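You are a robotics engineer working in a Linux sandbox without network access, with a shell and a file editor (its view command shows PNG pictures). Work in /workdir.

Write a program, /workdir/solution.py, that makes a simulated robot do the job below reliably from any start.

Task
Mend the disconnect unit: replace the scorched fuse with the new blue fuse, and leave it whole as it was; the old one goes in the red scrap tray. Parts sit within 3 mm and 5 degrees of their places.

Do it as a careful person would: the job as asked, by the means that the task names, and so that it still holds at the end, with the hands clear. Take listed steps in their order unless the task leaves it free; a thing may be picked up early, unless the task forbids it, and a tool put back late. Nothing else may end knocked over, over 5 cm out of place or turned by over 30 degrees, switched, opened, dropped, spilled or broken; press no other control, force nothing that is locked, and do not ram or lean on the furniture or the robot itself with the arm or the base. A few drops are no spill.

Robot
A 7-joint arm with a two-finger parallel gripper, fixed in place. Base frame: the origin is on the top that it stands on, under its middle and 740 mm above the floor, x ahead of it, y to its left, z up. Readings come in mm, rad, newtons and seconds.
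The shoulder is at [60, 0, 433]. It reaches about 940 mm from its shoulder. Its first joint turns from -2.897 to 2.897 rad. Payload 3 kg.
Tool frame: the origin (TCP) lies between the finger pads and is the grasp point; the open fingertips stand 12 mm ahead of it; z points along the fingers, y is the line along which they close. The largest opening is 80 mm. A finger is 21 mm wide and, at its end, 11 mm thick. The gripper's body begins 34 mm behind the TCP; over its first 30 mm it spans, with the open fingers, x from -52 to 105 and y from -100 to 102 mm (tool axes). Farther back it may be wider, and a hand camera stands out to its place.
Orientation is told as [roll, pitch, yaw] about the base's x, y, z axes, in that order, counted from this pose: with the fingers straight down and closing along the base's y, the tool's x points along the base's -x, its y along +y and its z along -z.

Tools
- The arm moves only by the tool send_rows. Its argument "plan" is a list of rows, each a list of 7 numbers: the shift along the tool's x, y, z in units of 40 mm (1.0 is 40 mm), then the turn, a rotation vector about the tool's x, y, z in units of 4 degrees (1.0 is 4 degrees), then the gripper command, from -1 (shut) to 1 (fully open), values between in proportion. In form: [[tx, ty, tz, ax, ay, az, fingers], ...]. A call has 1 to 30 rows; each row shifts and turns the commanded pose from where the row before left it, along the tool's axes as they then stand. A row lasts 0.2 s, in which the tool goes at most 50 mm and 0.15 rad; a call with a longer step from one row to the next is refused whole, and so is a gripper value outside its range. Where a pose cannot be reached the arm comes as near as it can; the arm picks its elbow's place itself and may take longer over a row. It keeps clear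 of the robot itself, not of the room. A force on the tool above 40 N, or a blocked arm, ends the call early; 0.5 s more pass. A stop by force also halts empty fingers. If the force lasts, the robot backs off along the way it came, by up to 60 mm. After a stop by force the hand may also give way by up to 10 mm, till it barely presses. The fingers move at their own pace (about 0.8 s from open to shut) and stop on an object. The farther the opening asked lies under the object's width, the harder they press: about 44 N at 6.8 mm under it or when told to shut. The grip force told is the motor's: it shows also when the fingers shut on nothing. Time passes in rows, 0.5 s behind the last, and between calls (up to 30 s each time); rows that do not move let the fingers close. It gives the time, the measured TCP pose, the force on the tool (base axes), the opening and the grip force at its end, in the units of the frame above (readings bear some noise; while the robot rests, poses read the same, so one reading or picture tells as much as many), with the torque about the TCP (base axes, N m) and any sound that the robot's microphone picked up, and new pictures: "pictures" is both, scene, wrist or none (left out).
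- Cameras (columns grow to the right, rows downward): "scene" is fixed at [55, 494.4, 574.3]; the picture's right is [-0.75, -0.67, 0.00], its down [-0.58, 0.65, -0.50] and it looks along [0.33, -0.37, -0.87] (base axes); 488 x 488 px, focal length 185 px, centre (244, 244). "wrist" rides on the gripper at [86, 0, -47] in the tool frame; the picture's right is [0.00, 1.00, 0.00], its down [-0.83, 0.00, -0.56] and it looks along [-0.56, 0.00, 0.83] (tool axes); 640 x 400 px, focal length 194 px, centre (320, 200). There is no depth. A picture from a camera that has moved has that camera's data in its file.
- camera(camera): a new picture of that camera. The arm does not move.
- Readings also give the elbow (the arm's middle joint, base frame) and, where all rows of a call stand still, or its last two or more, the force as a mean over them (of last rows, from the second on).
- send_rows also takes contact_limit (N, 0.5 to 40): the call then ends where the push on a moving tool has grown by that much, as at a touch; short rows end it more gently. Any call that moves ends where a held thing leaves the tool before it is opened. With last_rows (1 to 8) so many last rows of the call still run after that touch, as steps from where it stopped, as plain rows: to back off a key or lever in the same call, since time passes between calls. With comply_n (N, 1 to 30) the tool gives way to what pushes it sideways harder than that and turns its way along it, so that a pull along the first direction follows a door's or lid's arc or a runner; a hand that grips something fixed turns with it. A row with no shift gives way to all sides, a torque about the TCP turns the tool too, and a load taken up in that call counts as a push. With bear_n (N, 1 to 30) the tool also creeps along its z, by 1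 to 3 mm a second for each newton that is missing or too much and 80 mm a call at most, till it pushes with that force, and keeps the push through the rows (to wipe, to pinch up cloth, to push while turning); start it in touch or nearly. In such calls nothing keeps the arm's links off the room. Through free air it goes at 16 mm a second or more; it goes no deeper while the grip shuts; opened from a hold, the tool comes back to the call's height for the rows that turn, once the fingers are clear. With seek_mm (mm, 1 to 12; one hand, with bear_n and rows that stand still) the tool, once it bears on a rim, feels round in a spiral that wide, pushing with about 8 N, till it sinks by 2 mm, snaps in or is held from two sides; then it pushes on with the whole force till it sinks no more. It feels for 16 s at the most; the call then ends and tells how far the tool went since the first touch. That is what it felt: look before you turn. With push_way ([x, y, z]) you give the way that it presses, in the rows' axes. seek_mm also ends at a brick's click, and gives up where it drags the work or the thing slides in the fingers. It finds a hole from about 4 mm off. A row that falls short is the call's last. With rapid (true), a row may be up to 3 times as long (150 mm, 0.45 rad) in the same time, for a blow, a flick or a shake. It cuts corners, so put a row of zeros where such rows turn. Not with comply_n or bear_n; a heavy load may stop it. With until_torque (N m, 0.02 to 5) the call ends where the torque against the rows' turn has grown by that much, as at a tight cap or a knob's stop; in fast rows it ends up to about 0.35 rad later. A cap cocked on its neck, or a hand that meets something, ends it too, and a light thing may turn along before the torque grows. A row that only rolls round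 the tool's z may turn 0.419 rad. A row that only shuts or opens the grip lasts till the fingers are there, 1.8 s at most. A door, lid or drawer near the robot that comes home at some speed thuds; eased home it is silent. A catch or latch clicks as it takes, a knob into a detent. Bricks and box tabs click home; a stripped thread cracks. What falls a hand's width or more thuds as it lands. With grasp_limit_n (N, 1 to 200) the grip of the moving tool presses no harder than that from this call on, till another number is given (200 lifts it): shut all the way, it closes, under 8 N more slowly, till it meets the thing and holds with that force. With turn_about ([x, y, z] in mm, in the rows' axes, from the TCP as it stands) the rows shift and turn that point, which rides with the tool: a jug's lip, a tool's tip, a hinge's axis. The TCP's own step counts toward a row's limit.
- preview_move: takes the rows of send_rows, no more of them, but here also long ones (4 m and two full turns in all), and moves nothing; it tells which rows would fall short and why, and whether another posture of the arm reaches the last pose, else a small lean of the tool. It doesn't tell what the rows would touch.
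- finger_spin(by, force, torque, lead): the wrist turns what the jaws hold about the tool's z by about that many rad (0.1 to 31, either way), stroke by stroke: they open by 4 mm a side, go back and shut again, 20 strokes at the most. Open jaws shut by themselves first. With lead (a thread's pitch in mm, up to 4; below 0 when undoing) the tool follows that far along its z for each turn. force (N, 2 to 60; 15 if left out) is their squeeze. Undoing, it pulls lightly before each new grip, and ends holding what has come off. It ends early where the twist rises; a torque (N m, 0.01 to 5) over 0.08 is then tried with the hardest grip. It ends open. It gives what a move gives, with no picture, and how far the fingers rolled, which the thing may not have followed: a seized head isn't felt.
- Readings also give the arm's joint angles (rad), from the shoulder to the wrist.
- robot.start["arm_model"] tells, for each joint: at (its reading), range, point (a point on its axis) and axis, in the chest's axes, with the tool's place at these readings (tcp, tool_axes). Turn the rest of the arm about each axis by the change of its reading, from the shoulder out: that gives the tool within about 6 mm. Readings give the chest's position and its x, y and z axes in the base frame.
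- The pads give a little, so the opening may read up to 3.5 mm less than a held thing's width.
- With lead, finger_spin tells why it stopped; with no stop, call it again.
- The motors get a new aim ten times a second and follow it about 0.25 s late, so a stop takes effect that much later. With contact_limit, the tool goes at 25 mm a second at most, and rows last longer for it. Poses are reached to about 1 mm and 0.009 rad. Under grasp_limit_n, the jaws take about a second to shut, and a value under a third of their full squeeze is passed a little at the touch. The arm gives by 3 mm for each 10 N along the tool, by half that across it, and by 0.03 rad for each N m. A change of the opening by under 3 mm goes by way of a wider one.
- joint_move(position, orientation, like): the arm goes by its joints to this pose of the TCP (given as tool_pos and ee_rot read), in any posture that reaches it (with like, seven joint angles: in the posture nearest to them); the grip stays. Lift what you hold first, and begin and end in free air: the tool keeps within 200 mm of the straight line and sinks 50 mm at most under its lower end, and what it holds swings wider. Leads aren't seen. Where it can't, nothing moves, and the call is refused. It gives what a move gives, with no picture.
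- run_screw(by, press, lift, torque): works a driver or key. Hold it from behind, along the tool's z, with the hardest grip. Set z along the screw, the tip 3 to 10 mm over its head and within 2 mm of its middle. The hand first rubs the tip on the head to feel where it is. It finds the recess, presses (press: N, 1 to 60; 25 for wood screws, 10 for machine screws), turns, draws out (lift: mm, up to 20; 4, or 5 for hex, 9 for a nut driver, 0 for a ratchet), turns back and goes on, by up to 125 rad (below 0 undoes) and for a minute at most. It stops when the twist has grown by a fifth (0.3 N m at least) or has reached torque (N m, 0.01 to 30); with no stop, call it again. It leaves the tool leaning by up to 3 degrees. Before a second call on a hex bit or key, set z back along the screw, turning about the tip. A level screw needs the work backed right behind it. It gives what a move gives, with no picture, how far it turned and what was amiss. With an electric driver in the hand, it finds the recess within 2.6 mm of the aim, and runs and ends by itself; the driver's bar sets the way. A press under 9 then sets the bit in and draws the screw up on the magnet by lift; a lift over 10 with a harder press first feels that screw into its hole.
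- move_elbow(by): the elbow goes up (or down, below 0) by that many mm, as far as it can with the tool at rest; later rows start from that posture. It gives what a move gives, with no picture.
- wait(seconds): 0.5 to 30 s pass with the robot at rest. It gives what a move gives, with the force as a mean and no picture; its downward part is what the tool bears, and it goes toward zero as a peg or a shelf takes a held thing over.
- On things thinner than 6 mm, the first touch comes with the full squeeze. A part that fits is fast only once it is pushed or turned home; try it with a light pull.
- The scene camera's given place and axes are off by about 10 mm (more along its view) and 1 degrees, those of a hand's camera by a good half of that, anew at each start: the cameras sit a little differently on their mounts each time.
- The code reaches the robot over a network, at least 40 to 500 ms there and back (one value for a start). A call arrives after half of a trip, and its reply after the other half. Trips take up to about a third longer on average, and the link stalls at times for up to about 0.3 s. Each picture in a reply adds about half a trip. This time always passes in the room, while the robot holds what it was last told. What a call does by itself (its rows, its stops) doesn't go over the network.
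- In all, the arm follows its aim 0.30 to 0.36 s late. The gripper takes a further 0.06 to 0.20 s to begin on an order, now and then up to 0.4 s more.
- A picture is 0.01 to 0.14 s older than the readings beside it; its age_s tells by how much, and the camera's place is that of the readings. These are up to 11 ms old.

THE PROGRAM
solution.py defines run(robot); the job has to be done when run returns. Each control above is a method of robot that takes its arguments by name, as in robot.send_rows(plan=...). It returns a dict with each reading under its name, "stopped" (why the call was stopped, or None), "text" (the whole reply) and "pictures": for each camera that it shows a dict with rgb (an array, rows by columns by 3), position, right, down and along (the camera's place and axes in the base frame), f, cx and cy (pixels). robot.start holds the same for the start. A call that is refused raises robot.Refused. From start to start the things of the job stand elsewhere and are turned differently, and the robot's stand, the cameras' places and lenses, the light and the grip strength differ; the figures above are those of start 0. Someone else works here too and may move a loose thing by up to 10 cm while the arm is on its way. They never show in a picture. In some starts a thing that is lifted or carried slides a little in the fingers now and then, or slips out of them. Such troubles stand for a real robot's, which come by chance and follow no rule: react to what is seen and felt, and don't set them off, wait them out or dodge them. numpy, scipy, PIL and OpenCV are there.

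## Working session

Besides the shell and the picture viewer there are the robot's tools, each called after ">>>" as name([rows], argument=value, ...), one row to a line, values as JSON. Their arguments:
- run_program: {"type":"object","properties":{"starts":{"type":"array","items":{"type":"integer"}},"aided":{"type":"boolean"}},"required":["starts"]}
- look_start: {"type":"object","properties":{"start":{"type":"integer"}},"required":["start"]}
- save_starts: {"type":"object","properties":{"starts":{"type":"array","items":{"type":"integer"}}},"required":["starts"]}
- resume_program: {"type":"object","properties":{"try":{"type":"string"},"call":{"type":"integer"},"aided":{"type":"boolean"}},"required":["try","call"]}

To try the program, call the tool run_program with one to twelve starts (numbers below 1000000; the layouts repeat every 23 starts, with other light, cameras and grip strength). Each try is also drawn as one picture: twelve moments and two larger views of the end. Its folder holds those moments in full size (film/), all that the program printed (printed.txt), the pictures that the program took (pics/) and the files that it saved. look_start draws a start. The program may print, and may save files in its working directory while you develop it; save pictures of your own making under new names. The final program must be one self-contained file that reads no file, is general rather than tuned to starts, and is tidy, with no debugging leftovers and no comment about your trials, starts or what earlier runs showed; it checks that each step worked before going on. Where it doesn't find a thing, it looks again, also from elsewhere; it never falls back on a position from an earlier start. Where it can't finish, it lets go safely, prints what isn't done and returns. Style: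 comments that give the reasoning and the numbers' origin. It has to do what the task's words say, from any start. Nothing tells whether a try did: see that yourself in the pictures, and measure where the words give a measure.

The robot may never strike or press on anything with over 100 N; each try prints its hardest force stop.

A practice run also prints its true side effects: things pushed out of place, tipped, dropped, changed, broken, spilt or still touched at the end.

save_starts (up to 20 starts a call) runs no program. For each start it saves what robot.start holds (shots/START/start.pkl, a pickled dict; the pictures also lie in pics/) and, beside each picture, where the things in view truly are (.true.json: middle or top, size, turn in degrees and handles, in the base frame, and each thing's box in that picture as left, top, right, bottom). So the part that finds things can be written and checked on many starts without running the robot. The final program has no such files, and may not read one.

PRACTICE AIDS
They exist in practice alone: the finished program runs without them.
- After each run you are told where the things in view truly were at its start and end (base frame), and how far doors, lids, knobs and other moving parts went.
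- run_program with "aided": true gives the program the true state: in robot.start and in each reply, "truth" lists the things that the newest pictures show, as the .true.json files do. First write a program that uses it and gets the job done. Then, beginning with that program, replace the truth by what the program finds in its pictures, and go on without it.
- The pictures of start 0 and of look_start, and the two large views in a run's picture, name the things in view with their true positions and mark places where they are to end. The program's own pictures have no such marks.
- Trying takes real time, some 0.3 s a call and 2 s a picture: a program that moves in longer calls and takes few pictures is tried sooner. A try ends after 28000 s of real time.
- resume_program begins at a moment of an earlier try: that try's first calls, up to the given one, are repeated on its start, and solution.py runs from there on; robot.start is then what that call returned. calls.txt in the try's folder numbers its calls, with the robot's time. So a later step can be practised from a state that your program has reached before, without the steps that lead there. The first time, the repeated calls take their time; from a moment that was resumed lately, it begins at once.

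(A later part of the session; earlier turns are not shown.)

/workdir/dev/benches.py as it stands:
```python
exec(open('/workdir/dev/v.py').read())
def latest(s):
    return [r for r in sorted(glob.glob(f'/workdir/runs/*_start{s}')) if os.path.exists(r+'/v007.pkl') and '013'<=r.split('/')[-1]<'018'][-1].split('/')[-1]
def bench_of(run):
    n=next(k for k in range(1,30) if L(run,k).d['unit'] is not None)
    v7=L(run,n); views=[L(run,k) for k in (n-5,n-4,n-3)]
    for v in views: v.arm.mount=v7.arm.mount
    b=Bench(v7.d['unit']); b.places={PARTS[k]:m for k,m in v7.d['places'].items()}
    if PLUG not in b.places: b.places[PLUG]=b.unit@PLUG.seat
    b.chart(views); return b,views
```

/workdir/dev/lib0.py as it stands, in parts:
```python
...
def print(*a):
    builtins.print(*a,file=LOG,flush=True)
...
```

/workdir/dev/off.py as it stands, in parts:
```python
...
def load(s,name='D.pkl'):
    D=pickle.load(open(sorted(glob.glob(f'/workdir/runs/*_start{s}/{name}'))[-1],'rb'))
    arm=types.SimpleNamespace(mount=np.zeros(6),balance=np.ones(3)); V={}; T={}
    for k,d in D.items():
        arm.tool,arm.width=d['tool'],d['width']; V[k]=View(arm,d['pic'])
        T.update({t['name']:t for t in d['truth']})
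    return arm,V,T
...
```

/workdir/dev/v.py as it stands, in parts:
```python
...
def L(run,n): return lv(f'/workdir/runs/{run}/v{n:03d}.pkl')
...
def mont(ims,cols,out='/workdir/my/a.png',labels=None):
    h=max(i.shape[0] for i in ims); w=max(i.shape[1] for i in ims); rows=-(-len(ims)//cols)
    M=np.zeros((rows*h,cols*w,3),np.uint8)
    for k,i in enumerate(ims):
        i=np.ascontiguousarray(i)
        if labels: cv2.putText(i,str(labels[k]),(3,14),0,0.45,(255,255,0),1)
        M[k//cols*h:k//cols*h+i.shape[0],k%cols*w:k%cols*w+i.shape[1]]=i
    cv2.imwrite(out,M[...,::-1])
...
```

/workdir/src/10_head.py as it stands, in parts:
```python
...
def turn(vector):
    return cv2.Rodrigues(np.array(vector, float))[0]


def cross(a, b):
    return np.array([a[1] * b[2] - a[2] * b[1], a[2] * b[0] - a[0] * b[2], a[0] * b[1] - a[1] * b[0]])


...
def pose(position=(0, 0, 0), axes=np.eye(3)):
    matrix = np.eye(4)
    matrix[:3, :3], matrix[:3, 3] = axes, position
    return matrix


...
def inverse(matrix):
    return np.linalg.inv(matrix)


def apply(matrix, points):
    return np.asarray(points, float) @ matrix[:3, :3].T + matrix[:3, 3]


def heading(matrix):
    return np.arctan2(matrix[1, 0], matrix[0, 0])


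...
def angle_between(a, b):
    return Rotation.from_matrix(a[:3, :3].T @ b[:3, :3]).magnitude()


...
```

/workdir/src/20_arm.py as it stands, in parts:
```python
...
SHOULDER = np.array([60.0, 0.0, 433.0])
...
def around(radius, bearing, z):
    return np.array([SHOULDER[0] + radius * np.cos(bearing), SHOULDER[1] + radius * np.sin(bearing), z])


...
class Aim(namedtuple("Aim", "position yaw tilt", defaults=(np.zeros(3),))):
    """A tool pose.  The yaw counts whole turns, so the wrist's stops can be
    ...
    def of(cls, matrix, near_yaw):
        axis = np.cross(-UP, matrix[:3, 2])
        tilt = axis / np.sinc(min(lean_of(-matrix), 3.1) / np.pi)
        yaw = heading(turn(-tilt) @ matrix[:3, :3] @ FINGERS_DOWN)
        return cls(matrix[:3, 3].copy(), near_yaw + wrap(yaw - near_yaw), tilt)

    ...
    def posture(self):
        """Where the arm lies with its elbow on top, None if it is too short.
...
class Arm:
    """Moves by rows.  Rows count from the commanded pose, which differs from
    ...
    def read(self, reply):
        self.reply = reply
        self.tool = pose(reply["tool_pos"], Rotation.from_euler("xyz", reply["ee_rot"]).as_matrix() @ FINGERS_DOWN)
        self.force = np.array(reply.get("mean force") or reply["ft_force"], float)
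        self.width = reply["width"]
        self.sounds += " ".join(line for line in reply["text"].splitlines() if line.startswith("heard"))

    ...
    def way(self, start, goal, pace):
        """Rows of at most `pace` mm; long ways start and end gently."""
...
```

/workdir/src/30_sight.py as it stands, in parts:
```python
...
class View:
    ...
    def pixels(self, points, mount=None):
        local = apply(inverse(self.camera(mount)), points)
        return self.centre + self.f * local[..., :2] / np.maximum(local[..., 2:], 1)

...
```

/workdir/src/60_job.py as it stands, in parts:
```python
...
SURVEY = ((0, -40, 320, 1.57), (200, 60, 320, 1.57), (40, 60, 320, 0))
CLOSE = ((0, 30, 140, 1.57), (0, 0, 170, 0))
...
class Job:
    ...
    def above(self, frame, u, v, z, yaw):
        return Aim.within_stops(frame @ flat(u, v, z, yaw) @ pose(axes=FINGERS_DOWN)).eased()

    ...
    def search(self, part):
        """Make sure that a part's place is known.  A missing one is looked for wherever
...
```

```bash
cd /workdir && python dev/stat.py 028 | cut -c1-200; for s in 24 35; do echo == $s; grep -n "elbow\|!\|view\|EXC" runs/028_start$s/log.txt | grep -v "changed by" | cut -c1-260 | head -36; done
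```

```text
028_start24 215.8 c70   end; real 353 cpu 31
     STOP   28.4 c9   -
     STOP   32.8 c11  -
     STOP   38.5 c13  -
     STOP   43.0 c15  -
     STOP   62.4 c17  service plug
     STOP   80.5 c24  service plug
     STOP  100.1 c32  lid
     STOP  122.6 c40  lid
      126.1 c41  Mishap('the arm was stopped on its way')
     STOP  128.7 c42  lid
     STOP  131.8 c43  lid
      135.2 c44  Mishap('the arm was stopped on its way')
     STOP  137.8 c45  lid
     STOP  140.8 c46  lid
      144.0 c47  Mishap('the arm was stopped on its way')
     STOP  149.6 c49  lid
      152.5 c50  Mishap('the arm was stopped on its way')
     STOP  158.0 c52  lid
      161.0 c53  Mishap('the arm was stopped on its way')
     STOP  166.5 c55  lid
      169.4 c56  Mishap('the arm was stopped on its way')
     STOP  175.1 c58  lid
      178.1 c59  Mishap('the arm was stopped on its way')
     STOP  181.0 c60  lid
     STOP  183.9 c61  lid
      186.9 c62  Mishap('the arm was stopped on its way')
      186.9 c62  Trouble('there is no free way for the arm')
028_start25 324.9 c109  end; real 434 cpu 38
     STOP   30.2 c8   -
     STOP   43.0 c12  -
     STOP   67.4 c15  service plug
     STOP   86.1 c22  service plug
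028_start26 313.3 c112  end; real 426 cpu 33
     STOP   56.0 c13  service plug
     STOP   92.6 c27  lid
028_start28 541.2 c159  end; real 669 cpu 143
     STOP   34.0 c11  -
     STOP   38.5 c13  -
     STOP   58.3 c15  service plug
     STOP  114.0 c36  lid
     STOP  134.5 c44  scorched fuse
     STOP  138.5 c46  scorched fuse
      154.9 c52  Mishap('the scorched fuse slipped out of the fingers')
     STOP  156.3 c53  scorched fuse
     DROP scorched fuse at  157.3 c54  w 0.0 z 92.6
      159.2 c55  Mishap('the arm was stopped on its way')
     STOP  160.5 c56  scorched fuse
      207.8 c64  find_fallen support 0.38
      207.8 c64  -> at [-35. -31. 24.] False
      230.7 c67  find_fallen support 0.73
      230.7 c67  -> at [-41. 0. 93.] [ -38.6 -32.8 39.7 -173.2 11.6 -4.1] truth-est [-0.5 0.3 0.7] yaw -0.4 tilt 177 vs 173
      273.9 c70  -> cost 48 w 50.0 spare 10 roll 0 tool in part [ 0. -0.2 -7.9 -111.7 111.7 27.7]
      285.2 c74  scorched fuse False hold [  -3.8   -0.    15.2  111.9 -111.9  -27.5] truth-est [ 0.
      306.8 c82  scorched fuse False False
      357.6 c91  find_fallen support 0.60
      357.6 c91  -> at [ -7. 147. 27.] [ -6.9 147.2 0. 0. 0. -6.1] truth-est [-0.4 0.2 4. ] yaw -0.1 tilt 180 vs 0
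     STOP  398.0 c99  blue fuse
     STOP  485.4 c135 service plug
     STOP  489.9 c137 service plug
     STOP  514.2 c146 service plug
     STOP  518.4 c148 service plug
028_start30 318.7 c127  end; real 448 cpu 32
     STOP  107.8 c34  lid
     STOP  127.4 c42  scorched fuse
     STOP  131.3 c44  scorched fuse
     STOP  189.1 c66  blue fuse
     STOP  245.7 c93  lid
028_start35 295.4 c101  end; real 414 cpu 33
     STOP   35.1 c12  -
     STOP   39.4 c14  -
     STOP   57.9 c16  service plug
     STOP  122.1 c37  lid
      125.2 c38  Mishap('the arm was stopped on its way')
     STOP  127.8 c39  lid
      130.7 c40  Mishap('the arm was stopped on its way')
     STOP  149.9 c48  scorched fuse
     STOP  156.2 c50  scorched fuse
     STOP  174.9 c57  scorched fuse
     STOP  245.6 c82  lid
      248.6 c83  Mishap('the arm was stopped on its way')
     STOP  268.1 c90  lid
     STOP  270.0 c91  lid
      272.9 c92  Mishap('the arm was stopped on its way')
      272.9 c92  Trouble('there is no free way for the arm')
     STOP  275.2 c93  lid
     STOP  277.1 c94  lid
      279.9 c95  Mishap('the arm was stopped on its way')
      279.9 c95  Trouble('there is no free way for the arm')
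     STOP  295.4 c101 lid
028_start36 295.6 c123  end; real 412 cpu 33
     STOP   53.5 c13  service plug
     STOP  100.4 c33  lid
     STOP  104.7 c35  lid
     STOP  122.5 c43  scorched fuse
     STOP  218.7 c83  lid
028_start37 292.7 c113  end; real 435 cpu 35
     STOP   71.6 c19  service plug
     STOP  107.1 c34  lid
     STOP  125.3 c42  scorched fuse
     STOP  144.8 c50  scorched fuse
      164.5 c58  -> True [-19.9 152.5 29.8 -0.2 8.6 -2.7] lean 9 left at 9
028_start38 293.9 c112  end; real 403 cpu 31
     STOP   54.0 c13  service plug
     STOP   71.0 c20  service plug
     STOP  105.0 c34  lid
     STOP  141.3 c48  scorched fuse
     STOP  164.7 c57  blue fuse
      171.6 c59  -> cost 6 w 26.0 spare 18 roll 0 tool in part [-11. 0. 22. 0. 0. 180.]
028_start39 323.3 c136  end; real 460 cpu 35
     STOP   36.6 c13  -
     STOP   57.6 c15  service plug
     STOP   73.8 c22  service plug
     STOP  109.4 c37  lid
     STOP  128.1 c45  scorched fuse
     STOP  292.8 c119 service plug
028_start40 302.1 c120  end; real 439 cpu 37
        5.5 c2   - False [0. 0. 0.] [0. 0. 0.] None
     STOP   17.1 c6   -
     STOP   43.6 c15  -
     STOP   64.5 c17  service plug
     STOP   80.9 c24  service plug
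     STOP   98.6 c32  lid
     STOP  114.4 c39  lid
     STOP  119.6 c41  lid
      173.8 c63  -> True [-111.7 151.9 29.7 -0. 8.6 0. ] lean 9 left at 8
     STOP  215.5 c80  lid
     STOP  238.7 c89  lid
     STOP  281.3 c110 service plug
028_start41 380.1 c142  end; real 521 cpu 38
     STOP   39.1 c13  -
     STOP  114.9 c35  lid
     STOP  119.5 c37  lid
     STOP  137.8 c45  scorched fuse
      188.6 c63  -> cost 9 w 26.0 spare 18 roll 0 tool in part [ -2.2 0. 25.9 0. -11.5 -0. ]
      199.6 c67  blue fuse False hold [-2.7  0.  -3.4  0.  11.5 -0. ] truth-est [ 1.  -0.2 -0.3]
      219.7 c75  -> True [129.6 176. 25.4 0. -11.5 0. ] lean 12 left at 0
== 24
2:   8.2 c3      view 1 q5 -0.10 twist 0.08 miss [-0.2  0.5  0.5 -0.1  0.2  0.1]
3:  15.1 c5      view 2 q5 -0.29 twist 0.21 miss [-0.3 -0.6  0.3  0.1 -0.  -0. ]
4:  19.1 c6      view 3 q5 0.47 twist 0.29 miss [-0.1 -0.1  0.2 -0.1  0.1  0. ]
5:  25.7 c8      view 4 q5 0.49 twist 0.35 miss [-0.1  0.6  0.  -0.1  0.  -0.1]
6:  28.4 c9      ! None ['out of reach, approached as far as the arm can: row 1'] F [-0.6  0.2 -0.7] w 79.7 z 320.0
7:  28.4 c9      elbow 0.35 -> 0.16 q6 0.77 [-0.1  0.6  0.  -0.1  0.  -0.1] [-0.2  0.6  0.  -0.1  0.  -0.1]
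8:  32.8 c11     ! None ['out of reach, approached as far as the arm can: row 1'] F [ 0.7  0.1 -0.8] w 79.7 z 203.7
9:  32.8 c11     elbow 0.56 -> 0.40 q6 0.49 [-0.7 -0.2  0.5 -0.1  0.2 -0. ] [-0.4 -0.3  0.6 -0.1  0.2  0.2]
10:  35.4 c12     view 5 q5 -1.18 twist 0.81 miss [-0.3 -0.1  0.6 -0.1  0.  -0. ]
11:  38.5 c13     ! None ['out of reach, approached as far as the arm can: row 1'] F [ 0.4  0.8 -0.6] w 79.7 z 139.0
12:  38.5 c13     elbow 0.81 -> 0.71 q6 0.45 [-0.3 -0.1  0.6 -0.1  0.  -0. ] [-0.3  0.2  1.  -0.1 -0.   0.1]
13:  43.0 c15     ! None ['out of reach, approached as far as the arm can: row 1'] F [-0.8  0.5 -0.9] w 79.7 z 157.8
14:  43.0 c15     elbow 0.75 -> 0.59 q6 0.43 [-0.   0.5  0.8 -0.   0.1  0. ] [-0.7  0.1  1.5  0.   0.1 -0.1]
15:  45.5 c16     view 6 q5 -0.96 twist 0.67 miss [-0.2 -0.2  0.6  0.   0.  -0.1]
22:  62.4 c17       ! None ['out of reach, approached as far as the arm can: row 1'] F [-0.5 -1.3 -0.2] w 79.7 z 168.7
23:  62.4 c17       elbow 0.67 -> 0.55 q6 0.44 [-0.2 -0.2  0.6  0.   0.  -0.1] [-0.7  0.2  1.3  0.   0.  -0.1]
25:  76.0 c22     ! None ['heard: pop'] F [ 0.6  0.2 -0.7] w 13.3 z 97.8
27:  77.6 c23       view 7 q5 -1.33 twist 0.83 miss [0.2 0.1 1.8 0.1 0.1 0.2]
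30:  80.5 c24     ! None ['out of reach, approached as far as the arm can: row 1'] F [ 0.1  0.2 -1.4] w 13.3 z 107.6
31:  80.5 c24     elbow 0.83 -> 0.73 q6 0.61 [0.2 0.1 1.8 0.1 0.1 0.2] [0.7 0.5 1.8 0.1 0.1 0.2]
37:  98.2 c31       view 8 q5 -1.50 twist 0.68 miss [ 0.5  0.7 -0.3 -0.  -0.  -0. ]
41: 100.1 c32       ! None ['out of reach, approached as far as the arm can: row 1'] F [ 1.1 -0.2 -1.1] w 32.6 z 128.2
42: 100.1 c32       elbow 0.68 -> 0.68 q6 1.22 [ 0.5  0.7 -0.3 -0.  -0.  -0. ] [ 0.4  0.4 -0.1 -0.  -0.  -0. ]
44: 113.9 c37     ! None ['heard: pop'] F [-0.1 -0.6 -1.4] w 13.8 z 81.7
46: 116.1 c38       view 9 q5 -1.66 twist 0.95 miss [ 0.4 -0.1 -0.6  0.   0.2 -0.2]
49: 119.2 c39     elbow 0.95 -> 0.86 q6 0.45 [ 0.4 -0.1 -0.6  0.   0.2 -0.2] [ 0.7 -0.1 -0.9  0.3  0.2 -0. ]
50: 122.6 c40     ! None ['out of reach, approached as far as the arm can: row 12 (row 12: joint 1, 2 at its end (1 is at the shoulder); short by 19.0 mm and 0.017 rad)'] F [-0.8  1.1 -1.4] w 13.8 z 95.4
51: 126.1 c41     EXC Mishap('the arm was stopped on its way')
53: 128.7 c42     ! None ['out of reach, approached as far as the arm can: row 1'] F [ 0.8  0.3 -0.7] w 13.8 z 96.9
54: 128.7 c42     elbow 0.85 -> 0.82 q6 0.81 [ 0.8  0.5 -0.7  0.  -0.1  0.5] [ 0.6  0.3 -0.9 -0.1 -0.  -0. ]
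55: 131.8 c43     ! None ['out of reach, approached as far as the arm can: row 11 (row 11: joint 1, 2 at its end (1 is at the shoulder); short by 23.0 mm and 0.035 rad)'] F [-0.2  0.3 -2.3] w 13.8 z 144.7
56: 135.2 c44     EXC Mishap('the arm was stopped on its way')
58: 137.8 c45     ! None ['out of reach, approached as far as the arm can: row 1'] F [ 0.4  0.1 -1.4] w 13.8 z 144.3
59: 137.8 c45     elbow 0.83 -> 0.74 q6 0.85 [-0.3 -0.1  0.1  0.2  0.1  0.5] [ 0.   0.2 -0.3  0.   0.3  0. ]
60: 140.8 c46     ! None ['out of reach, approached as far as the arm can: row 10 (row 10: joint 1 at its end (1 is at the shoulder); short by 25.0 mm and 0.035 rad)'] F [ 0.4 -0.9 -1.1] w 13.8 z 192.1
61: 144.0 c47     EXC Mishap('the arm was stopped on its way')
== 35
2:   5.1 c2      view 1 q5 -0.29 twist 0.24 miss [-1.7 -0.7 -0.8  0.1  0.1  0.1]
3:  15.5 c6      view 2 q5 -0.13 twist 0.10 miss [-0.8  0.4  0.  -0.1 -0.   0.2]
4:  19.6 c7      view 3 q5 0.23 twist 0.14 miss [-0.1  0.4  0.  -0.1 -0.   0.1]
5:  26.0 c9      view 4 q5 -0.05 twist 0.04 miss [-0.5  0.7 -0.6 -0.1 -0.2  0.1]
6:  32.5 c11     view 5 q5 0.42 twist 0.31 miss [ 0.2 -1.5  0.  -0.1  0.  -0.3]
7:  35.1 c12     ! None ['out of reach, approached as far as the arm can: row 1'] F [-0.7 -0.7  0.2] w 79.9 z 140.1
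8:  35.1 c12     elbow 0.31 -> 0.31 q6 0.27 [ 0.2 -1.5  0.  -0.1  0.  -0.3] [ 0.2 -1.5 -0.1 -0.1  0.  -0.1]
9:  39.4 c14     ! None ['out of reach, approached as far as the arm can: row 1'] F [-0.1 -0.1 -0.3] w 79.9 z 159.4
10:  39.4 c14     elbow 0.43 -> 0.31 q6 0.31 [-0.1 -0.1  0.7 -0.2  0.2 -0.1] [ 0.3 -0.4 -0.1 -0.  -0.1 -0.2]
11:  41.9 c15     view 6 q5 0.46 twist 0.33 miss [-0.3  0.3  0.   0.   0.  -0. ]
19:  57.9 c16       ! None ['out of reach, approached as far as the arm can: row 1'] F [ 0.5 -0.4  0.4] w 79.9 z 169.6
20:  57.9 c16       elbow 0.33 -> 0.13 q6 0.32 [-0.3  0.3  0.   0.   0.  -0. ] [ 0.2 -0.1  0.4  0.1 -0.  -0. ]
22:  71.4 c21     ! None ['heard: pop'] F [-0.3  0.4  0. ] w 13.6 z 98.7
24:  72.8 c22       view 7 q5 0.22 twist 0.16 miss [ 0.6 -0.2  0.1  0.   0.   0. ]
32:  91.8 c29       view 8 q5 0.16 twist 0.10 miss [ 0.4 -0.   0.5  0.   0.   0. ]
37: 106.0 c34     ! None ['heard: pop'] F [ 0.4 -0.1 -0.9] w 13.7 z 81.7
39: 108.1 c35       view 9 q5 0.24 twist 0.18 miss [ 0.  -0.1  0.   0.   0.   0. ]
42: 122.1 c37     ! None ["out of reach, approached as far as the arm can: row 15 (row 15: the arm would meet the robot's body; short by 11.0 mm and 0.0 rad)"] F [ 0.  -0.2 -1.4] w 13.7 z 198.7
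43: 125.2 c38     EXC Mishap('the arm was stopped on its way')
45: 127.8 c39     ! None ["out of reach, approached as far as the arm can: row 5 (row 5: the arm would meet the robot's body; short by 14.0 mm and 0.0 rad)"] F [ 0.1  0.2 -1.4] w 13.7 z 202.9
46: 130.7 c40     EXC Mishap('the arm was stopped on its way')
53: 148.3 c47       view 10 q5 0.78 twist 0.59 miss [-0.6  0.2 -0.1 -0.1  0.1  0. ]
58: 149.9 c48       ! None ['out of reach, approached as far as the arm can: row 1'] F [-0.6 -0.2 -0.2] w 31.7 z 119.9
59: 149.9 c48       elbow 0.59 -> 0.59 q6 0.07 [-0.6  0.2 -0.1 -0.1  0.1  0. ] [-0.7  0.2 -0.1 -0.1  0.1  0. ]
60: 156.2 c50       ! None ['out of reach, approached as far as the arm can: row 1'] F [ 0.   0.3 -0.2] w 44.1 z 258.1
61: 156.2 c50       elbow 0.39 -> 0.10 q6 0.53 [-2.4  0.1  2.3 -0.2  0.6  0.2] [-2.5  0.3  1.9 -0.1  0.3  0.2]
63: 170.5 c55     ! None ['heard: pop'] F [ 0.6 -0.2 -1. ] w 25.7 z 55.6
65: 173.0 c56       view 11 q5 0.79 twist 0.60 miss [-0.   0.9  0.3  0.   0.4 -0.2]
68: 174.9 c57     ! None ['out of reach, approached as far as the arm can: row 1'] F [-0.7  0.  -1.7] w 25.7 z 93.4
69: 174.9 c57     elbow 0.60 -> 0.30 q6 0.08 [-0.   0.9  0.3  0.   0.4 -0.2] [-0.1  1.   0.5  0.   0.4 -0.2]
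71: 179.0 c58       view 12 q5 0.16 twist 0.12 miss [-0.7  0.8  0.5  0.   0.3 -0.1]
78: 196.4 c65       view 13 q5 0.31 twist 0.23 miss [ 1.2  1.   0.9 -0.   0.   0. ]
83: 200.6 c66         view 14 q5 -0.04 twist 0.03 miss [ 2.   0.2 -0.2  0.1 -0.2  0.3]
85: 204.4 c67       view 15 q5 -0.01 twist 0.01 miss [ 0.8 -0.4 -1.1 -0.1 -0.   0.3]
89: 215.6 c71       view 16 q5 -0.02 twist 0.02 miss [-0.2  0.2 -0.6  0.1 -0.   0.1]
93: 221.9 c73       view 17 q5 0.20 twist 0.16 miss [ 0.2  0.1 -0.2 -0.1 -0.2  0. ]
```

```bash
cd /workdir && sed -n 8,62p runs/028_start35/log.txt | cut -c1-230; tail -42 runs/028_start35/log.txt | cut -c1-230
```

```text
  35.1 c12     elbow 0.31 -> 0.31 q6 0.27 [ 0.2 -1.5  0.  -0.1  0.  -0.3] [ 0.2 -1.5 -0.1 -0.1  0.  -0.1]
  39.4 c14     ! None ['out of reach, approached as far as the arm can: row 1'] F [-0.1 -0.1 -0.3] w 79.9 z 159.4
  39.4 c14     elbow 0.43 -> 0.31 q6 0.31 [-0.1 -0.1  0.7 -0.2  0.2 -0.1] [ 0.3 -0.4 -0.1 -0.  -0.1 -0.2]
  41.9 c15     view 6 q5 0.46 twist 0.33 miss [-0.3  0.3  0.   0.   0.  -0. ]
  41.9 c15     -> True [-1.7   1.25 -2.55] [-0.38 -0.66  0.66] truth-est [-0.4  0.   0. ] yaw 0.0 
            scrap tray [-75.3 147.4   0.   -8.6] truth-est [-0.1 -0.3  0.5] yaw -0.4 
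            blue fuse [124.2 101.    0.   39.6] truth-est [ 1.5 -0.1  0. ] yaw -1.6 
            green fuse [ 239.3  110.     0.  -179.1] truth-est [-0.7 -0.3  0. ] yaw -0.9 
            yellow fuse [239.6 -49.9   0.   -0.6] truth-est [0.4 0.5 0. ] yaw 0.6
  41.9 c15   take service plug
  41.9 c15     approach service plug
  57.9 c16       ! None ['out of reach, approached as far as the arm can: row 1'] F [ 0.5 -0.4  0.4] w 79.9 z 169.6
  57.9 c16       elbow 0.33 -> 0.13 q6 0.32 [-0.3  0.3  0.   0.   0.  -0. ] [ 0.2 -0.1  0.4  0.1 -0.  -0. ]
  62.9 c18       -> cost 0 w 14.0 spare 18 roll 0 tool in part [ 0.  0. 38.  0.  0. -0.]
  71.4 c21     ! None ['heard: pop'] F [-0.3  0.4  0. ] w 13.6 z 98.7
  72.8 c22     check_hold
  72.8 c22       view 7 q5 0.22 twist 0.16 miss [ 0.6 -0.2  0.1  0.   0.   0. ]
  72.8 c22       -> True hold [-0.   0.  -1.6  0.   0.  -0. ] truth-est [0.3 0.4 0.9] yaw 0.0 w 13.6 T (array([-0.2,  0.4, 15.7]), 0)
  72.8 c22   park
  77.7 c23     set_down
  84.0 c25       ! stopped in row 12: the force on the tool changed by as much as was asked; the commanded pose now lies on the r [] F [-0.3  0.5  0.6] w 13.6 z 39.1
  84.0 c25       release
  91.8 c29       -> True [228.   32.   39.6   0.    0.    0. ] lean 0 left at 0
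  91.8 c29     sight service plug
  91.8 c29       view 8 q5 0.16 twist 0.10 miss [ 0.4 -0.   0.5  0.   0.   0. ]
  91.8 c29       -> True [228.3  31.7   0.    0.    0.   -0.2] truth-est [ 0.4 -0.5  0. ] yaw 0.2
  91.8 c29   take lid
  91.8 c29     approach lid
  98.1 c31       -> cost 0 w 14.0 spare 18 roll 0 tool in part [-5. -0. 26.  0.  0. -0.]
 106.0 c34     ! None ['heard: pop'] F [ 0.4 -0.1 -0.9] w 13.7 z 81.7
 108.1 c35     check_hold
 108.1 c35       view 9 q5 0.24 twist 0.18 miss [ 0.  -0.1  0.   0.   0.   0. ]
 108.1 c35       -> True hold [ 5.3 -0.  -0.1  0.   0.  -0. ] truth-est [-0.3 -0.4 -0.3] yaw 0.0 w 13.7 T (array([-5. , -0.4,  9.4]), 0)
 108.1 c35   park
 122.1 c37     ! None ["out of reach, approached as far as the arm can: row 15 (row 15: the arm would meet the robot's body; short by 11.0 mm and 0.0 rad)"] F [ 0.  -0.2 -1.4] w 13.7 z 198.7
 125.2 c38     EXC Mishap('the arm was stopped on its way')
 125.2 c38   park
 127.8 c39     ! None ["out of reach, approached as far as the arm can: row 5 (row 5: the arm would meet the robot's body; short by 14.0 mm and 0.0 rad)"] F [ 0.1  0.2 -1.4] w 13.7 z 202.9
 130.7 c40     EXC Mishap('the arm was stopped on its way')
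 130.7 c40   park
 134.8 c41     set_down
 140.5 c43       ! stopped in row 10: the force on the tool changed by as much as was asked; the commanded pose now lies on the r [] F [ 1.  -3.2 13.9] w 13.6 z 29.8
 140.5 c43       release
 148.3 c47       -> True [-257.2  393.4   26.1    0.     0.   -15. ] lean 0 left at 0
 148.3 c47     sight lid
 148.3 c47       view 10 q5 0.78 twist 0.59 miss [-0.6  0.2 -0.1 -0.1  0.1  0. ]
 148.3 c47       there 206 of 206
 148.3 c47       -> True [-251.5  391.7    0.    -0.     0.   -15. ] truth-est [ 0.2 -0.6 -0. ] yaw -0.0
 148.3 c47   take scorched fuse
 148.3 c47     approach scorched fuse
 149.9 c48       ! None ['out of reach, approached as far as the arm can: row 1'] F [-0.6 -0.2 -0.2] w 31.7 z 119.9
 149.9 c48       elbow 0.59 -> 0.59 q6 0.07 [-0.6  0.2 -0.1 -0.1  0.1  0. ] [-0.7  0.2 -0.1 -0.1  0.1  0. ]
 156.2 c50       ! None ['out of reach, approached as far as the arm can: row 1'] F [ 0.   0.3 -0.2] w 44.1 z 258.1
 156.2 c50       elbow 0.39 -> 0.10 q6 0.53 [-2.4  0.1  2.3 -0.2  0.6  0.2] [-2.5  0.3  1.9 -0.1  0.3  0.2]
 162.5 c52       -> cost 0 w 26.0 spare 18 roll 0 tool in part [-0. -0. 22.  0.  0. -0.]
 229.3 c76       -> True short [-0.  0.  0.] F [ 3.13 -0.92 -2.04]
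 229.3 c76     release
 237.0 c80     view 18 q5 0.16 twist 0.12 miss [ 1.2  0.4 -0.4  0.   0.   0. ]
 237.0 c80     there 158 of 168
 237.0 c80   take lid
 237.0 c80     approach lid
 245.6 c82       ! None ["out of reach, approached as far as the arm can: row 8 (row 8: the arm would meet the robot's body; short by 12.0 mm and 0.0 rad)"] F [-0.1  1.1  0.2] w 31.5 z 201.6
 248.6 c83       EXC Mishap('the arm was stopped on its way')
 248.6 c83     EXC Mishap('the arm was stopped on its way')
 248.6 c83   take lid
 248.6 c83     approach lid
 252.3 c84       sight lid
 252.3 c84         view 19 q5 0.96 twist 0.72 miss [ 0.7  2.   1.2  0.2 -0.1  0. ]
 252.3 c84         there 198 of 203
 252.3 c84         -> True [-251.5  391.7    0.    -0.     0.   -15. ] truth-est [ 0.2 -0.6 -0. ] yaw -0.0
 255.2 c85       view 20 q5 1.25 twist 1.04 miss [-1.5  1.8  0.2  0.2 -0.1  0. ]
 255.2 c85       there 146 of 160
 255.2 c85       -> cost 0 w 14.0 spare 18 roll 0 tool in part [-5.  0. 26.  0.  0.  0.]
 265.8 c89     check_hold
 265.8 c89       view 21 q5 1.09 twist 0.84 miss [ 0.3  2.   2.   0.3 -0.1 -0.1]
 265.8 c89       -> True hold [ 5.6 -0.  -0.1 -0.  -0.3 -0. ] truth-est [-0.2  0.2  0.3] yaw -0.1 w 13.6 T (array([-5.3,  0.2,  8.8]), 0)
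 265.8 c89   seat
 268.1 c90     ! None ['out of reach, approached as far as the arm can: row 1'] F [-0.3 -0.2 -1. ] w 13.6 z 95.2
 268.1 c90     elbow 0.84 -> 0.43 q6 -0.03 [ 0.3  2.   2.   0.3 -0.1 -0.1] [-0.5  1.3  1.6  0.2 -0.1 -0.1]
 270.0 c91     ! None ["out of reach, approached as far as the arm can: row 5 (row 5: the arm would meet the robot's body; short by 15.0 mm and 0.0 rad)"] F [-0.1 -0.2 -1.3] w 13.6 z 173.2
 272.9 c92     EXC Mishap('the arm was stopped on its way')
 272.9 c92   park
 272.9 c92     EXC Trouble('there is no free way for the arm')
 272.9 c92   survey
 275.2 c93     ! None ['out of reach, approached as far as the arm can: row 1'] F [-0.3  1.  -1.5] w 13.6 z 98.4
 275.2 c93     elbow 0.47 -> 0.47 q6 -0.04 [-0.2  0.1 -1.6 -0.4 -0.1 -0.1] [-0.3 -0.1 -1.6 -0.4  0.  -0.1]
 277.1 c94     ! None ["out of reach, approached as far as the arm can: row 5 (row 5: the arm would meet the robot's body; short by 25.0 mm and 0.0 rad)"] F [-0.5  0.  -0.8] w 13.6 z 172.1
 279.9 c95     EXC Mishap('the arm was stopped on its way')
 279.9 c95   park
 279.9 c95     EXC Trouble('there is no free way for the arm')
 279.9 c95   withdraw
 279.9 c95     park
 279.9 c95       EXC Trouble('there is no free way for the arm')
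 285.7 c96     ! stopped in row 16: the force on the tool changed by as much as was asked; the commanded pose now lies on the r [] F [ 1.6  0.8 -0.8] w 13.6 z 28.6
 285.7 c96     release
 295.4 c101    ! None ["out of reach, approached as far as the arm can: row 3 (row 3: the arm would meet the robot's body; short by 8.0 mm and 0.0 rad)"] F [ 0.  -0.3 -0.1] w 32.2 z 175.8
 295.4 c101  end; real 414 cpu 33
```

View /workdir/runs/028_start35/film.png

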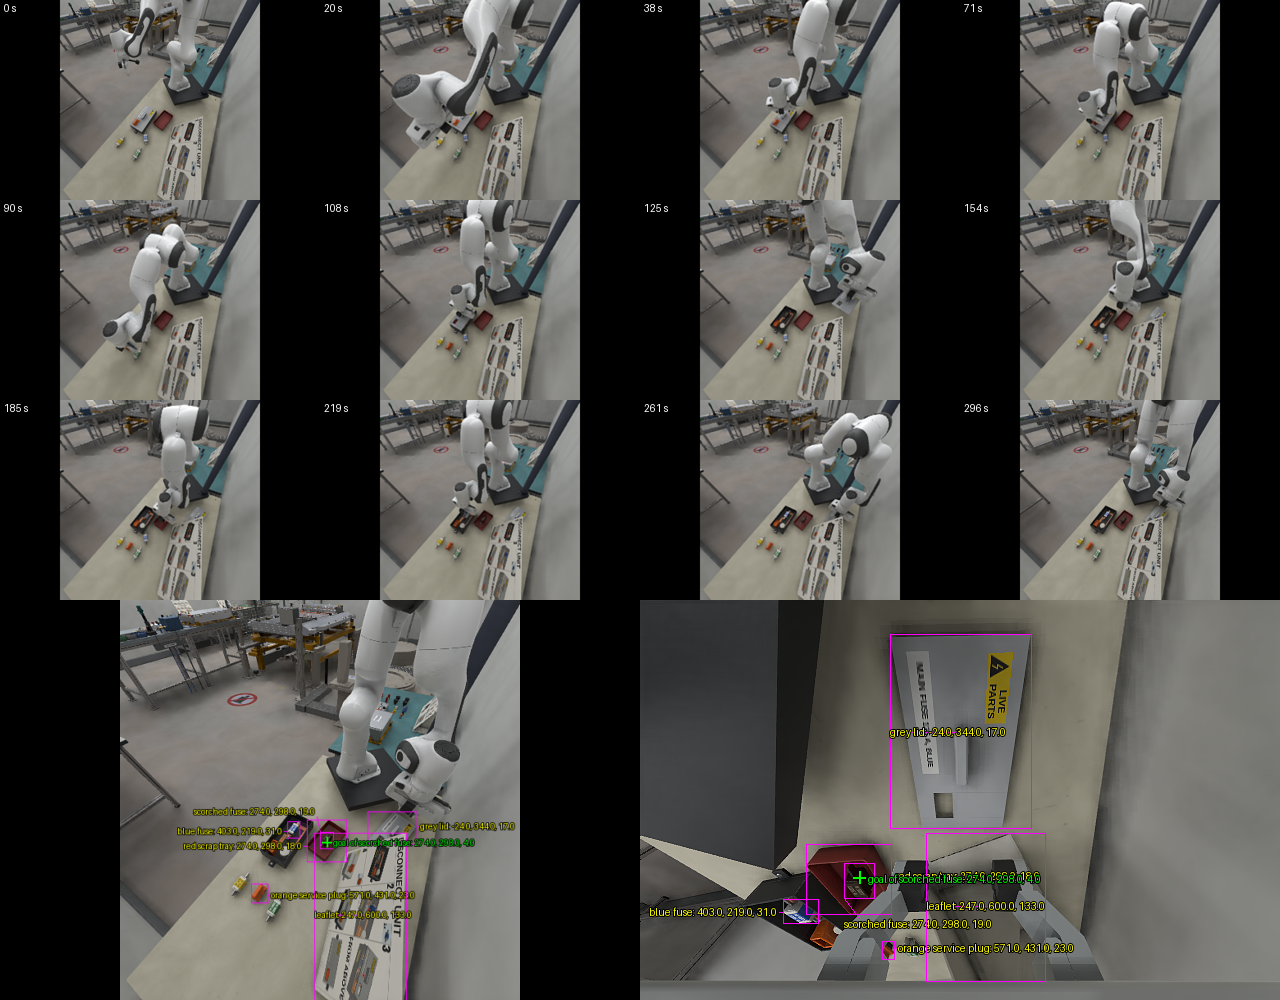

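```bash
cd /workdir && cat > /tmp/t4.py <<'E'
exec(open('/workdir/dev/benches.py').read())
import re
for s in range(23):
    st=pickle.load(open(f'shots/{s}/start.pkl','rb')); sc=st['pictures']['scene']
    run=latest(s); n=next(k for k in range(1,30) if L(run,k).d['unit'] is not None); U=L(run,n).d['unit']
    lids=[]
    for r in sorted(glob.glob('runs/0*')):
        if int(r.split('start')[-1])%23==s and r[5:8]>='023' and os.path.exists(r+'/log.txt'):
            m=re.search(r'sight lid\n(?:.*\n)*?.*-> True \[(.*?)\]',open(r+'/log.txt').read())
            if m: lids.append(np.array(m.group(1).split(),float)[[0,1,5]].round())
    print(s,'cam',np.round(sc['position']),'unit',U[:2,3].round(),round(np.degrees(heading(U))),'shoulder',apply(inverse(U),SHOULDER)[:2].round(),*lids)
E
OMP_NUM_THREADS=1 python /tmp/t4.py; cat dev/maps.py
```

```text
0 cam [ 55. 494. 574.] unit [130. 380.] 90 shoulder [-380.   70.] [192. 224.  30.]
1 cam [402. 640. 577.] unit [431. 247.] 45 shoulder [-437.   88.] [252. 259. -30.] [240. 272. -30.]
2 cam [ 222. -486.  741.] unit [431. 247.] 45 shoulder [-438.   88.] [218. 212.  15.] [216. 212.  15.]
3 cam [215. 645. 574.] unit [230. 480.] 90 shoulder [-480.  170.] [121. 189.  15.]
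4 cam [  55. -640.  737.] unit [467.  70.] 45 shoulder [-337.  238.] [-287.  -28.   -0.]
5 cam [216. 497. 573.] unit [361. 318.] 45 shoulder [-438.  -13.] [-241.  248.  -45.] [-242.  252.  -45.]
6 cam [396. 639. 578.] unit [431. 177.] 45 shoulder [-388.  138.] [275. 225.   0.]
7 cam [402. 638. 578.] unit [467. 212.] 45 shoulder [-437.  138.] [-216.  -28.  -90.] [-217.  -29.  -90.]
8 cam [401. 642. 735.] unit [502. 177.] 45 shoulder [-437.  188.] [-227.  -14.  -90.]
9 cam [396. 644. 734.] unit [230. 480.] 90 shoulder [-480.  170.] [-277.  -39.   14.]
10 cam [391. 497. 576.] unit [180. 480.] 90 shoulder [-480.  121.] [-264.  -89.    0.] [264. 211.  15.]
11 cam [  59. -644.  737.] unit [467.  70.] 45 shoulder [-337.  238.] [275. 224.  -0.]
12 cam [397. 641. 576.] unit [432. 247.] 45 shoulder [-438.   89.] [-252.  392.  -15.]
13 cam [ 403. -638.  738.] unit [537. 141.] 45 shoulder [-437.  238.] [-230.  -15.  -90.] [-229.  -16.  -90.]
14 cam [400. 493. 574.] unit [537. 141.] 45 shoulder [-437.  238.] [-228.  -16.  -90.]
15 cam [ 400. -636.  741.] unit [467. 141.] 45 shoulder [-387.  188.] [144. 201.  -0.]
16 cam [ 55. 644. 734.] unit [330. 430.] 90 shoulder [-430.  270.] [-228.   -4.  -90.]
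17 cam [ 227. -493.  736.] unit [ 380. -180.] 0 shoulder [-320.  180.] [385. 162. -45.]
18 cam [ 57. 500. 574.] unit [330. 380.] 90 shoulder [-380.  270.] [-227.  -16.  -90.]
19 cam [229. 642. 579.] unit [396. 212.] 45 shoulder [-387.   87.]
20 cam [220. 641. 575.] unit [330. 480.] 90 shoulder [-480.  270.]
exec(open('/workdir/dev/benches.py').read())
ims=[];S=list(map(int,sys.argv[1:]))
for s in S:
    b,views=bench_of(latest(s)); cells=apply(b.unit,b.GRID)
    im=np.zeros(cells.shape[:2]+(3,),np.uint8); im[b.bare_within>0]=(190,180,150)
    r=polar(np.moveaxis(cells,-1,0))[0]
    im[b.leaflet_within==0]=(120,120,255); im[b.known_gap(cells+UP*3)<0]=(60,60,60); im[b.strange_within==0]=(255,0,255)
    for R in (270,550,770): im[np.abs(r-R)<2.5]=(0,160,0)
    ims.append(np.ascontiguousarray(im.transpose(1,0,2)[::-1]))
mont(ims,4,labels=S)Traceback (most recent call last):
  File "/tmp/t4.py", line 5, in <module>
    run=latest(s); n=next(k for k in range(1,30) if L(run,k).d['unit'] is not None); U=L(run,n).d['unit']
  File "<string>", line 3, in latest
IndexError: list index out of range
```

```bash
cd /workdir && cat > /tmp/t5.py <<'E'
exec(open('/workdir/dev/benches.py').read())
# overlay candidate pole lines on wrist views that show the pole
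ims=[]
for run,n in (('028_start35',2),('028_start35',3),('028_start35',4),('028_start24',2),('028_start28',2),('028_start28',4)):
    v=L(run,n); v.arm.mount=L(run,8).arm.mount
    im=v.rgb.clip(0,255).astype(np.uint8).copy()
    for z in range(100,600,25):
        p=v.pixels(np.array([[-165,165,z]]))[0]
        if np.abs(p).max()<2000: cv2.circle(im,(int(p[0]),int(p[1])),2,(255,0,0),-1)
    ims.append(im)
mont(ims,3)
E
OMP_NUM_THREADS=1 python /tmp/t5.py; python - <<'E'
import pickle
for s in (12,35,1,24):
    st=pickle.load(open(f'/workdir/shots/{s}/start.pkl','rb')); print(s,st['pictures']['scene']['position'],st['chest position'] if 'chest position' in st else st.keys())
print(st['arm_model'])
E
```

```text
12 [396.9 640.8 575.8] [-0.1, -0.0, 433.0]
35 [397.5 640.7 735.7] [-0.0, 0.0, 433.1]
1 [402.5 639.6 576.8] [0.1, 0.1, 432.9]
24 [394.1 641.6 576.3] [-0.1, 0.0, 433.0]
{'at': [1.48772, 0.02967, 0.00262, 2.24449, -0.00017, 0.86743, 1.49051], 'range': [[-2.86234, 2.86234], [-1.72788, 1.72788], [-2.86234, 2.86234], [0.10472, 3.03687], [-2.86234, 2.86234], [-0.57596, 3.12414], [-3.64774, 2.07694]], 'point': [[60.0, 0.0, 0.0], [60.0, 0.0, 0.0], [60.8, 9.4, 315.9], [67.4, 91.6, 313.4], [95.3, 436.7, 128.0], [95.3, 436.7, 128.0], [102.3, 524.4, 21.0]], 'axis': [[0.0, 0.0, 1.0], [-0.9965, 0.083, 0.0], [0.0025, 0.0296, 0.9996], [-0.9968, 0.0805, 0.0001], [0.0613, 0.7602, -0.6468], [-0.9968, 0.0804, 0.0], [0.0, 0.0, -1.0]], 'slides': [False, False, False, False, False, False, False], 'tcp': [102.3, 524.4, -79.0], 'tool_axes': [[-1.0, 0.0002, 0.0], [0.0002, 1.0, 0.0], [0.0, 0.0, -1.0]]}
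```

View /workdir/my/a.png

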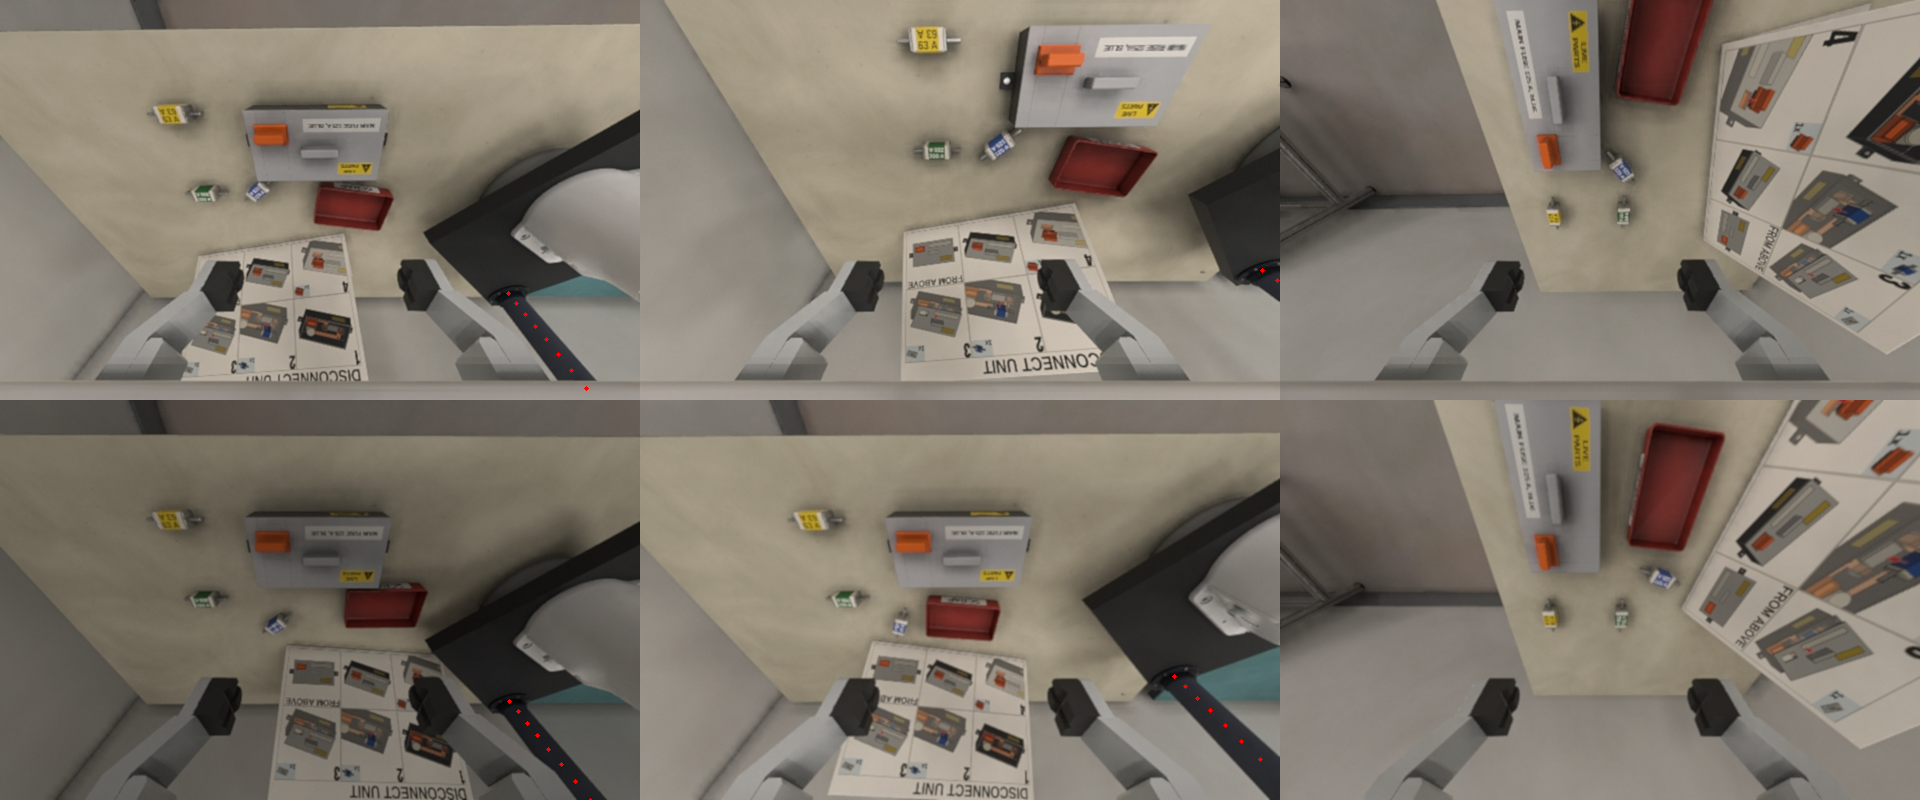

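```bash
cd /workdir && cat > dev/kin.py <<'E'
exec(open('/workdir/dev/v.py').read())
_m=pickle.load(open('/workdir/shots/24/start.pkl','rb'))['arm_model']
AT,PT,AX=np.array(_m['at']),np.array(_m['point'])+(0,0,433),np.array(_m['axis']); RG=np.array(_m['range'])
HOME=pose(np.array(_m['tcp'])+(0,0,433),np.array(_m['tool_axes']).T)
def fk(q,jac=False):
    T=np.eye(4); J=[]
    for i in range(7):
        J.append((apply(T,PT[i]),T[:3,:3]@AX[i])); T=T@pose(PT[i],turn(AX[i]*(q[i]-AT[i])))@pose(-PT[i])
    T=T@HOME
    return (T,np.array([np.r_[np.cross(a,T[:3,3]-p)/1000,a] for p,a in J]).T) if jac else T
def ik(q,M):
    q=q.copy()
    for _ in range(8):
        T,J=fk(q,True); e=np.r_[(M[:3,3]-T[:3,3])/1000,Rotation.from_matrix(M[:3,:3]@T[:3,:3].T).as_rotvec()]
        q+=J.T@np.linalg.solve(J@J.T+1e-5*np.eye(6),e)
    return q
def ideal(aim):
    p=aim.posture(); r=np.arctan2((p.elbow-SHOULDER)[:2]@(np.cos(p.joint1),np.sin(p.joint1)),p.elbow[2]-SHOULDER[2])
    return np.array([p.joint1,r-0.2554,0,p.joint4,0,p.joint6,p.joint7])
def deviation(q,q2):
    P=[fk(q+s*(q2-q)) for s in np.linspace(0,1,11)]
    d=np.array([p[:3,3]-P[0][:3,3] for p in P]); return d[np.linalg.norm(d,axis=1).argmax()].round(0), round(max(angle_between(P[0],p) for p in P),2)
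E
cat > /tmp/t6.py <<'E'
exec(open('/workdir/dev/kin.py').read())
U=L('028_start24',8).d['unit']
class J(Job):
    def __init__(s): pass
j=J(); arm=Arm.__new__(Arm)
goals=[Aim(around(350,1.4877,400),1.4877)]+[j.above(U,*s) for s in SURVEY+CLOSE]+[j.above(U,70,-25,168,0),j.above(U,228,32,130,0),j.above(U,0,0,160,0),j.above(U,240,272,100,-.5),j.above(U,-40,0,130,0),j.above(U,-150,130,130,0)]
for fix in (0,1):
    q=AT.copy(); a=Aim.of(HOME,0)
    for g in goals:
        for aim in arm.way(a,g,10): q=ik(q,aim.matrix)
        a=g; qi=ik(ideal(g),g.matrix)
        print(q,'off %.2f'%np.abs(q-qi).max(),'dev',*deviation(q,qi), 'model err',np.abs(qi-ideal(g)).max().round(2))
        if fix and np.abs(q-qi).max()>0.3: q=qi
    print()
E
OMP_NUM_THREADS=1 python /tmp/t6.py
```

```text
[ 1.62 -0.59 -0.13  2.72 -0.09  1.01  0.07] off 0.14 dev [ 0. -0.  0.] 0.0 model err 0.0
[ 1.51 -0.2  -1.02  2.5  -0.24  0.76 -1.67] off 1.02 dev [ 3. -0. 12.] 0.03 model err 0.0
[ 1.45  0.53 -0.81  1.82  0.45  0.99 -1.9 ] off 0.81 dev [ -3.  -7. -24.] 0.05 model err 0.0
[ 2.45  0.26 -1.72  2.42  0.37  0.79 -0.33] off 1.73 dev [-14.  -9. -53.] 0.13 model err 0.0
[ 1.3   0.43 -0.52  2.52  0.71  0.32 -2.21] off 0.71 dev [-2. -6. -8.] 0.03 model err 0.0
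[ 1.63  0.48 -0.91  2.5   0.88  0.49 -0.82] off 1.05 dev [-12. -16. -27.] 0.1 model err 0.0
[ 1.49  0.63 -0.85  2.26  0.87  0.62 -0.81] off 0.92 dev [-14. -19. -32.] 0.11 model err 0.0
[ 1.33  1.   -0.72  1.65  0.84  0.84 -0.55] off 0.84 dev [ -8. -23. -32.] 0.09 model err 0.0
[ 1.6   0.5  -0.87  2.49  0.92  0.48 -0.85] off 1.01 dev [-12. -17. -25.] 0.1 model err 0.0
[ 1.62  1.15 -0.73  1.44  0.89  0.9   0.32] off 0.89 dev [  2. -28. -33.] 0.1 model err 0.0
[ 1.52  0.51 -0.75  2.56  1.09  0.39 -1.  ] off 1.09 dev [ -7. -20. -19.] 0.1 model err 0.0
[ 1.88  0.3  -0.64  2.86  1.19  0.21 -0.71] off 1.19 dev [  8. -11.  -7.] 0.07 model err 0.0

[ 1.62 -0.59 -0.13  2.72 -0.09  1.01  0.07] off 0.14 dev [ 0. -0.  0.] 0.0 model err 0.0
[ 1.51 -0.2  -1.02  2.5  -0.24  0.76 -1.67] off 1.02 dev [ 3. -0. 12.] 0.03 model err 0.0
[ 0.65  0.39  0.1   1.84 -0.05  0.92 -1.58] off 0.10 dev [-0. -0. -0.] 0.0 model err 0.0
[ 0.76 -0.04 -0.03  2.44 -0.    0.75 -0.06] off 0.03 dev [0. 0. 0.] 0.0 model err 0.0
[ 0.58  0.35  0.06  2.56 -0.09  0.23 -1.64] off 0.09 dev [-0. -0. -0.] 0.0 model err 0.0
[ 0.89  0.27 -0.26  2.56  0.22  0.32 -0.36] off 0.30 dev [-0. -0. -1.] 0.0 model err 0.0
[ 0.57  0.4  -0.    2.32  0.    0.42 -0.22] off 0.00 dev [-0. -0. -0.] 0.0 model err 0.0
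[ 0.7   0.8   0.01  1.7  -0.01  0.64 -0.08] off 0.01 dev [-0. -0. -0.] 0.0 model err 0.0
[ 0.59  0.29  0.    2.56 -0.    0.29 -0.2 ] off 0.00 dev [-0. -0. -0.] 0.0 model err 0.0
[ 1.11  0.95 -0.07  1.5   0.08  0.7   0.72] off 0.08 dev [-0. -0. -0.] 0.0 model err 0.0
[ 0.54  0.33  0.02  2.66 -0.04  0.15 -0.19] off 0.04 dev [ 0.  0. -0.] 0.0 model err 0.0
[ 0.93  0.19  0.    2.98 -0.01  0.02  0.15] off 0.01 dev [ 0.  0. -0.] 0.0 model err 0.0
```

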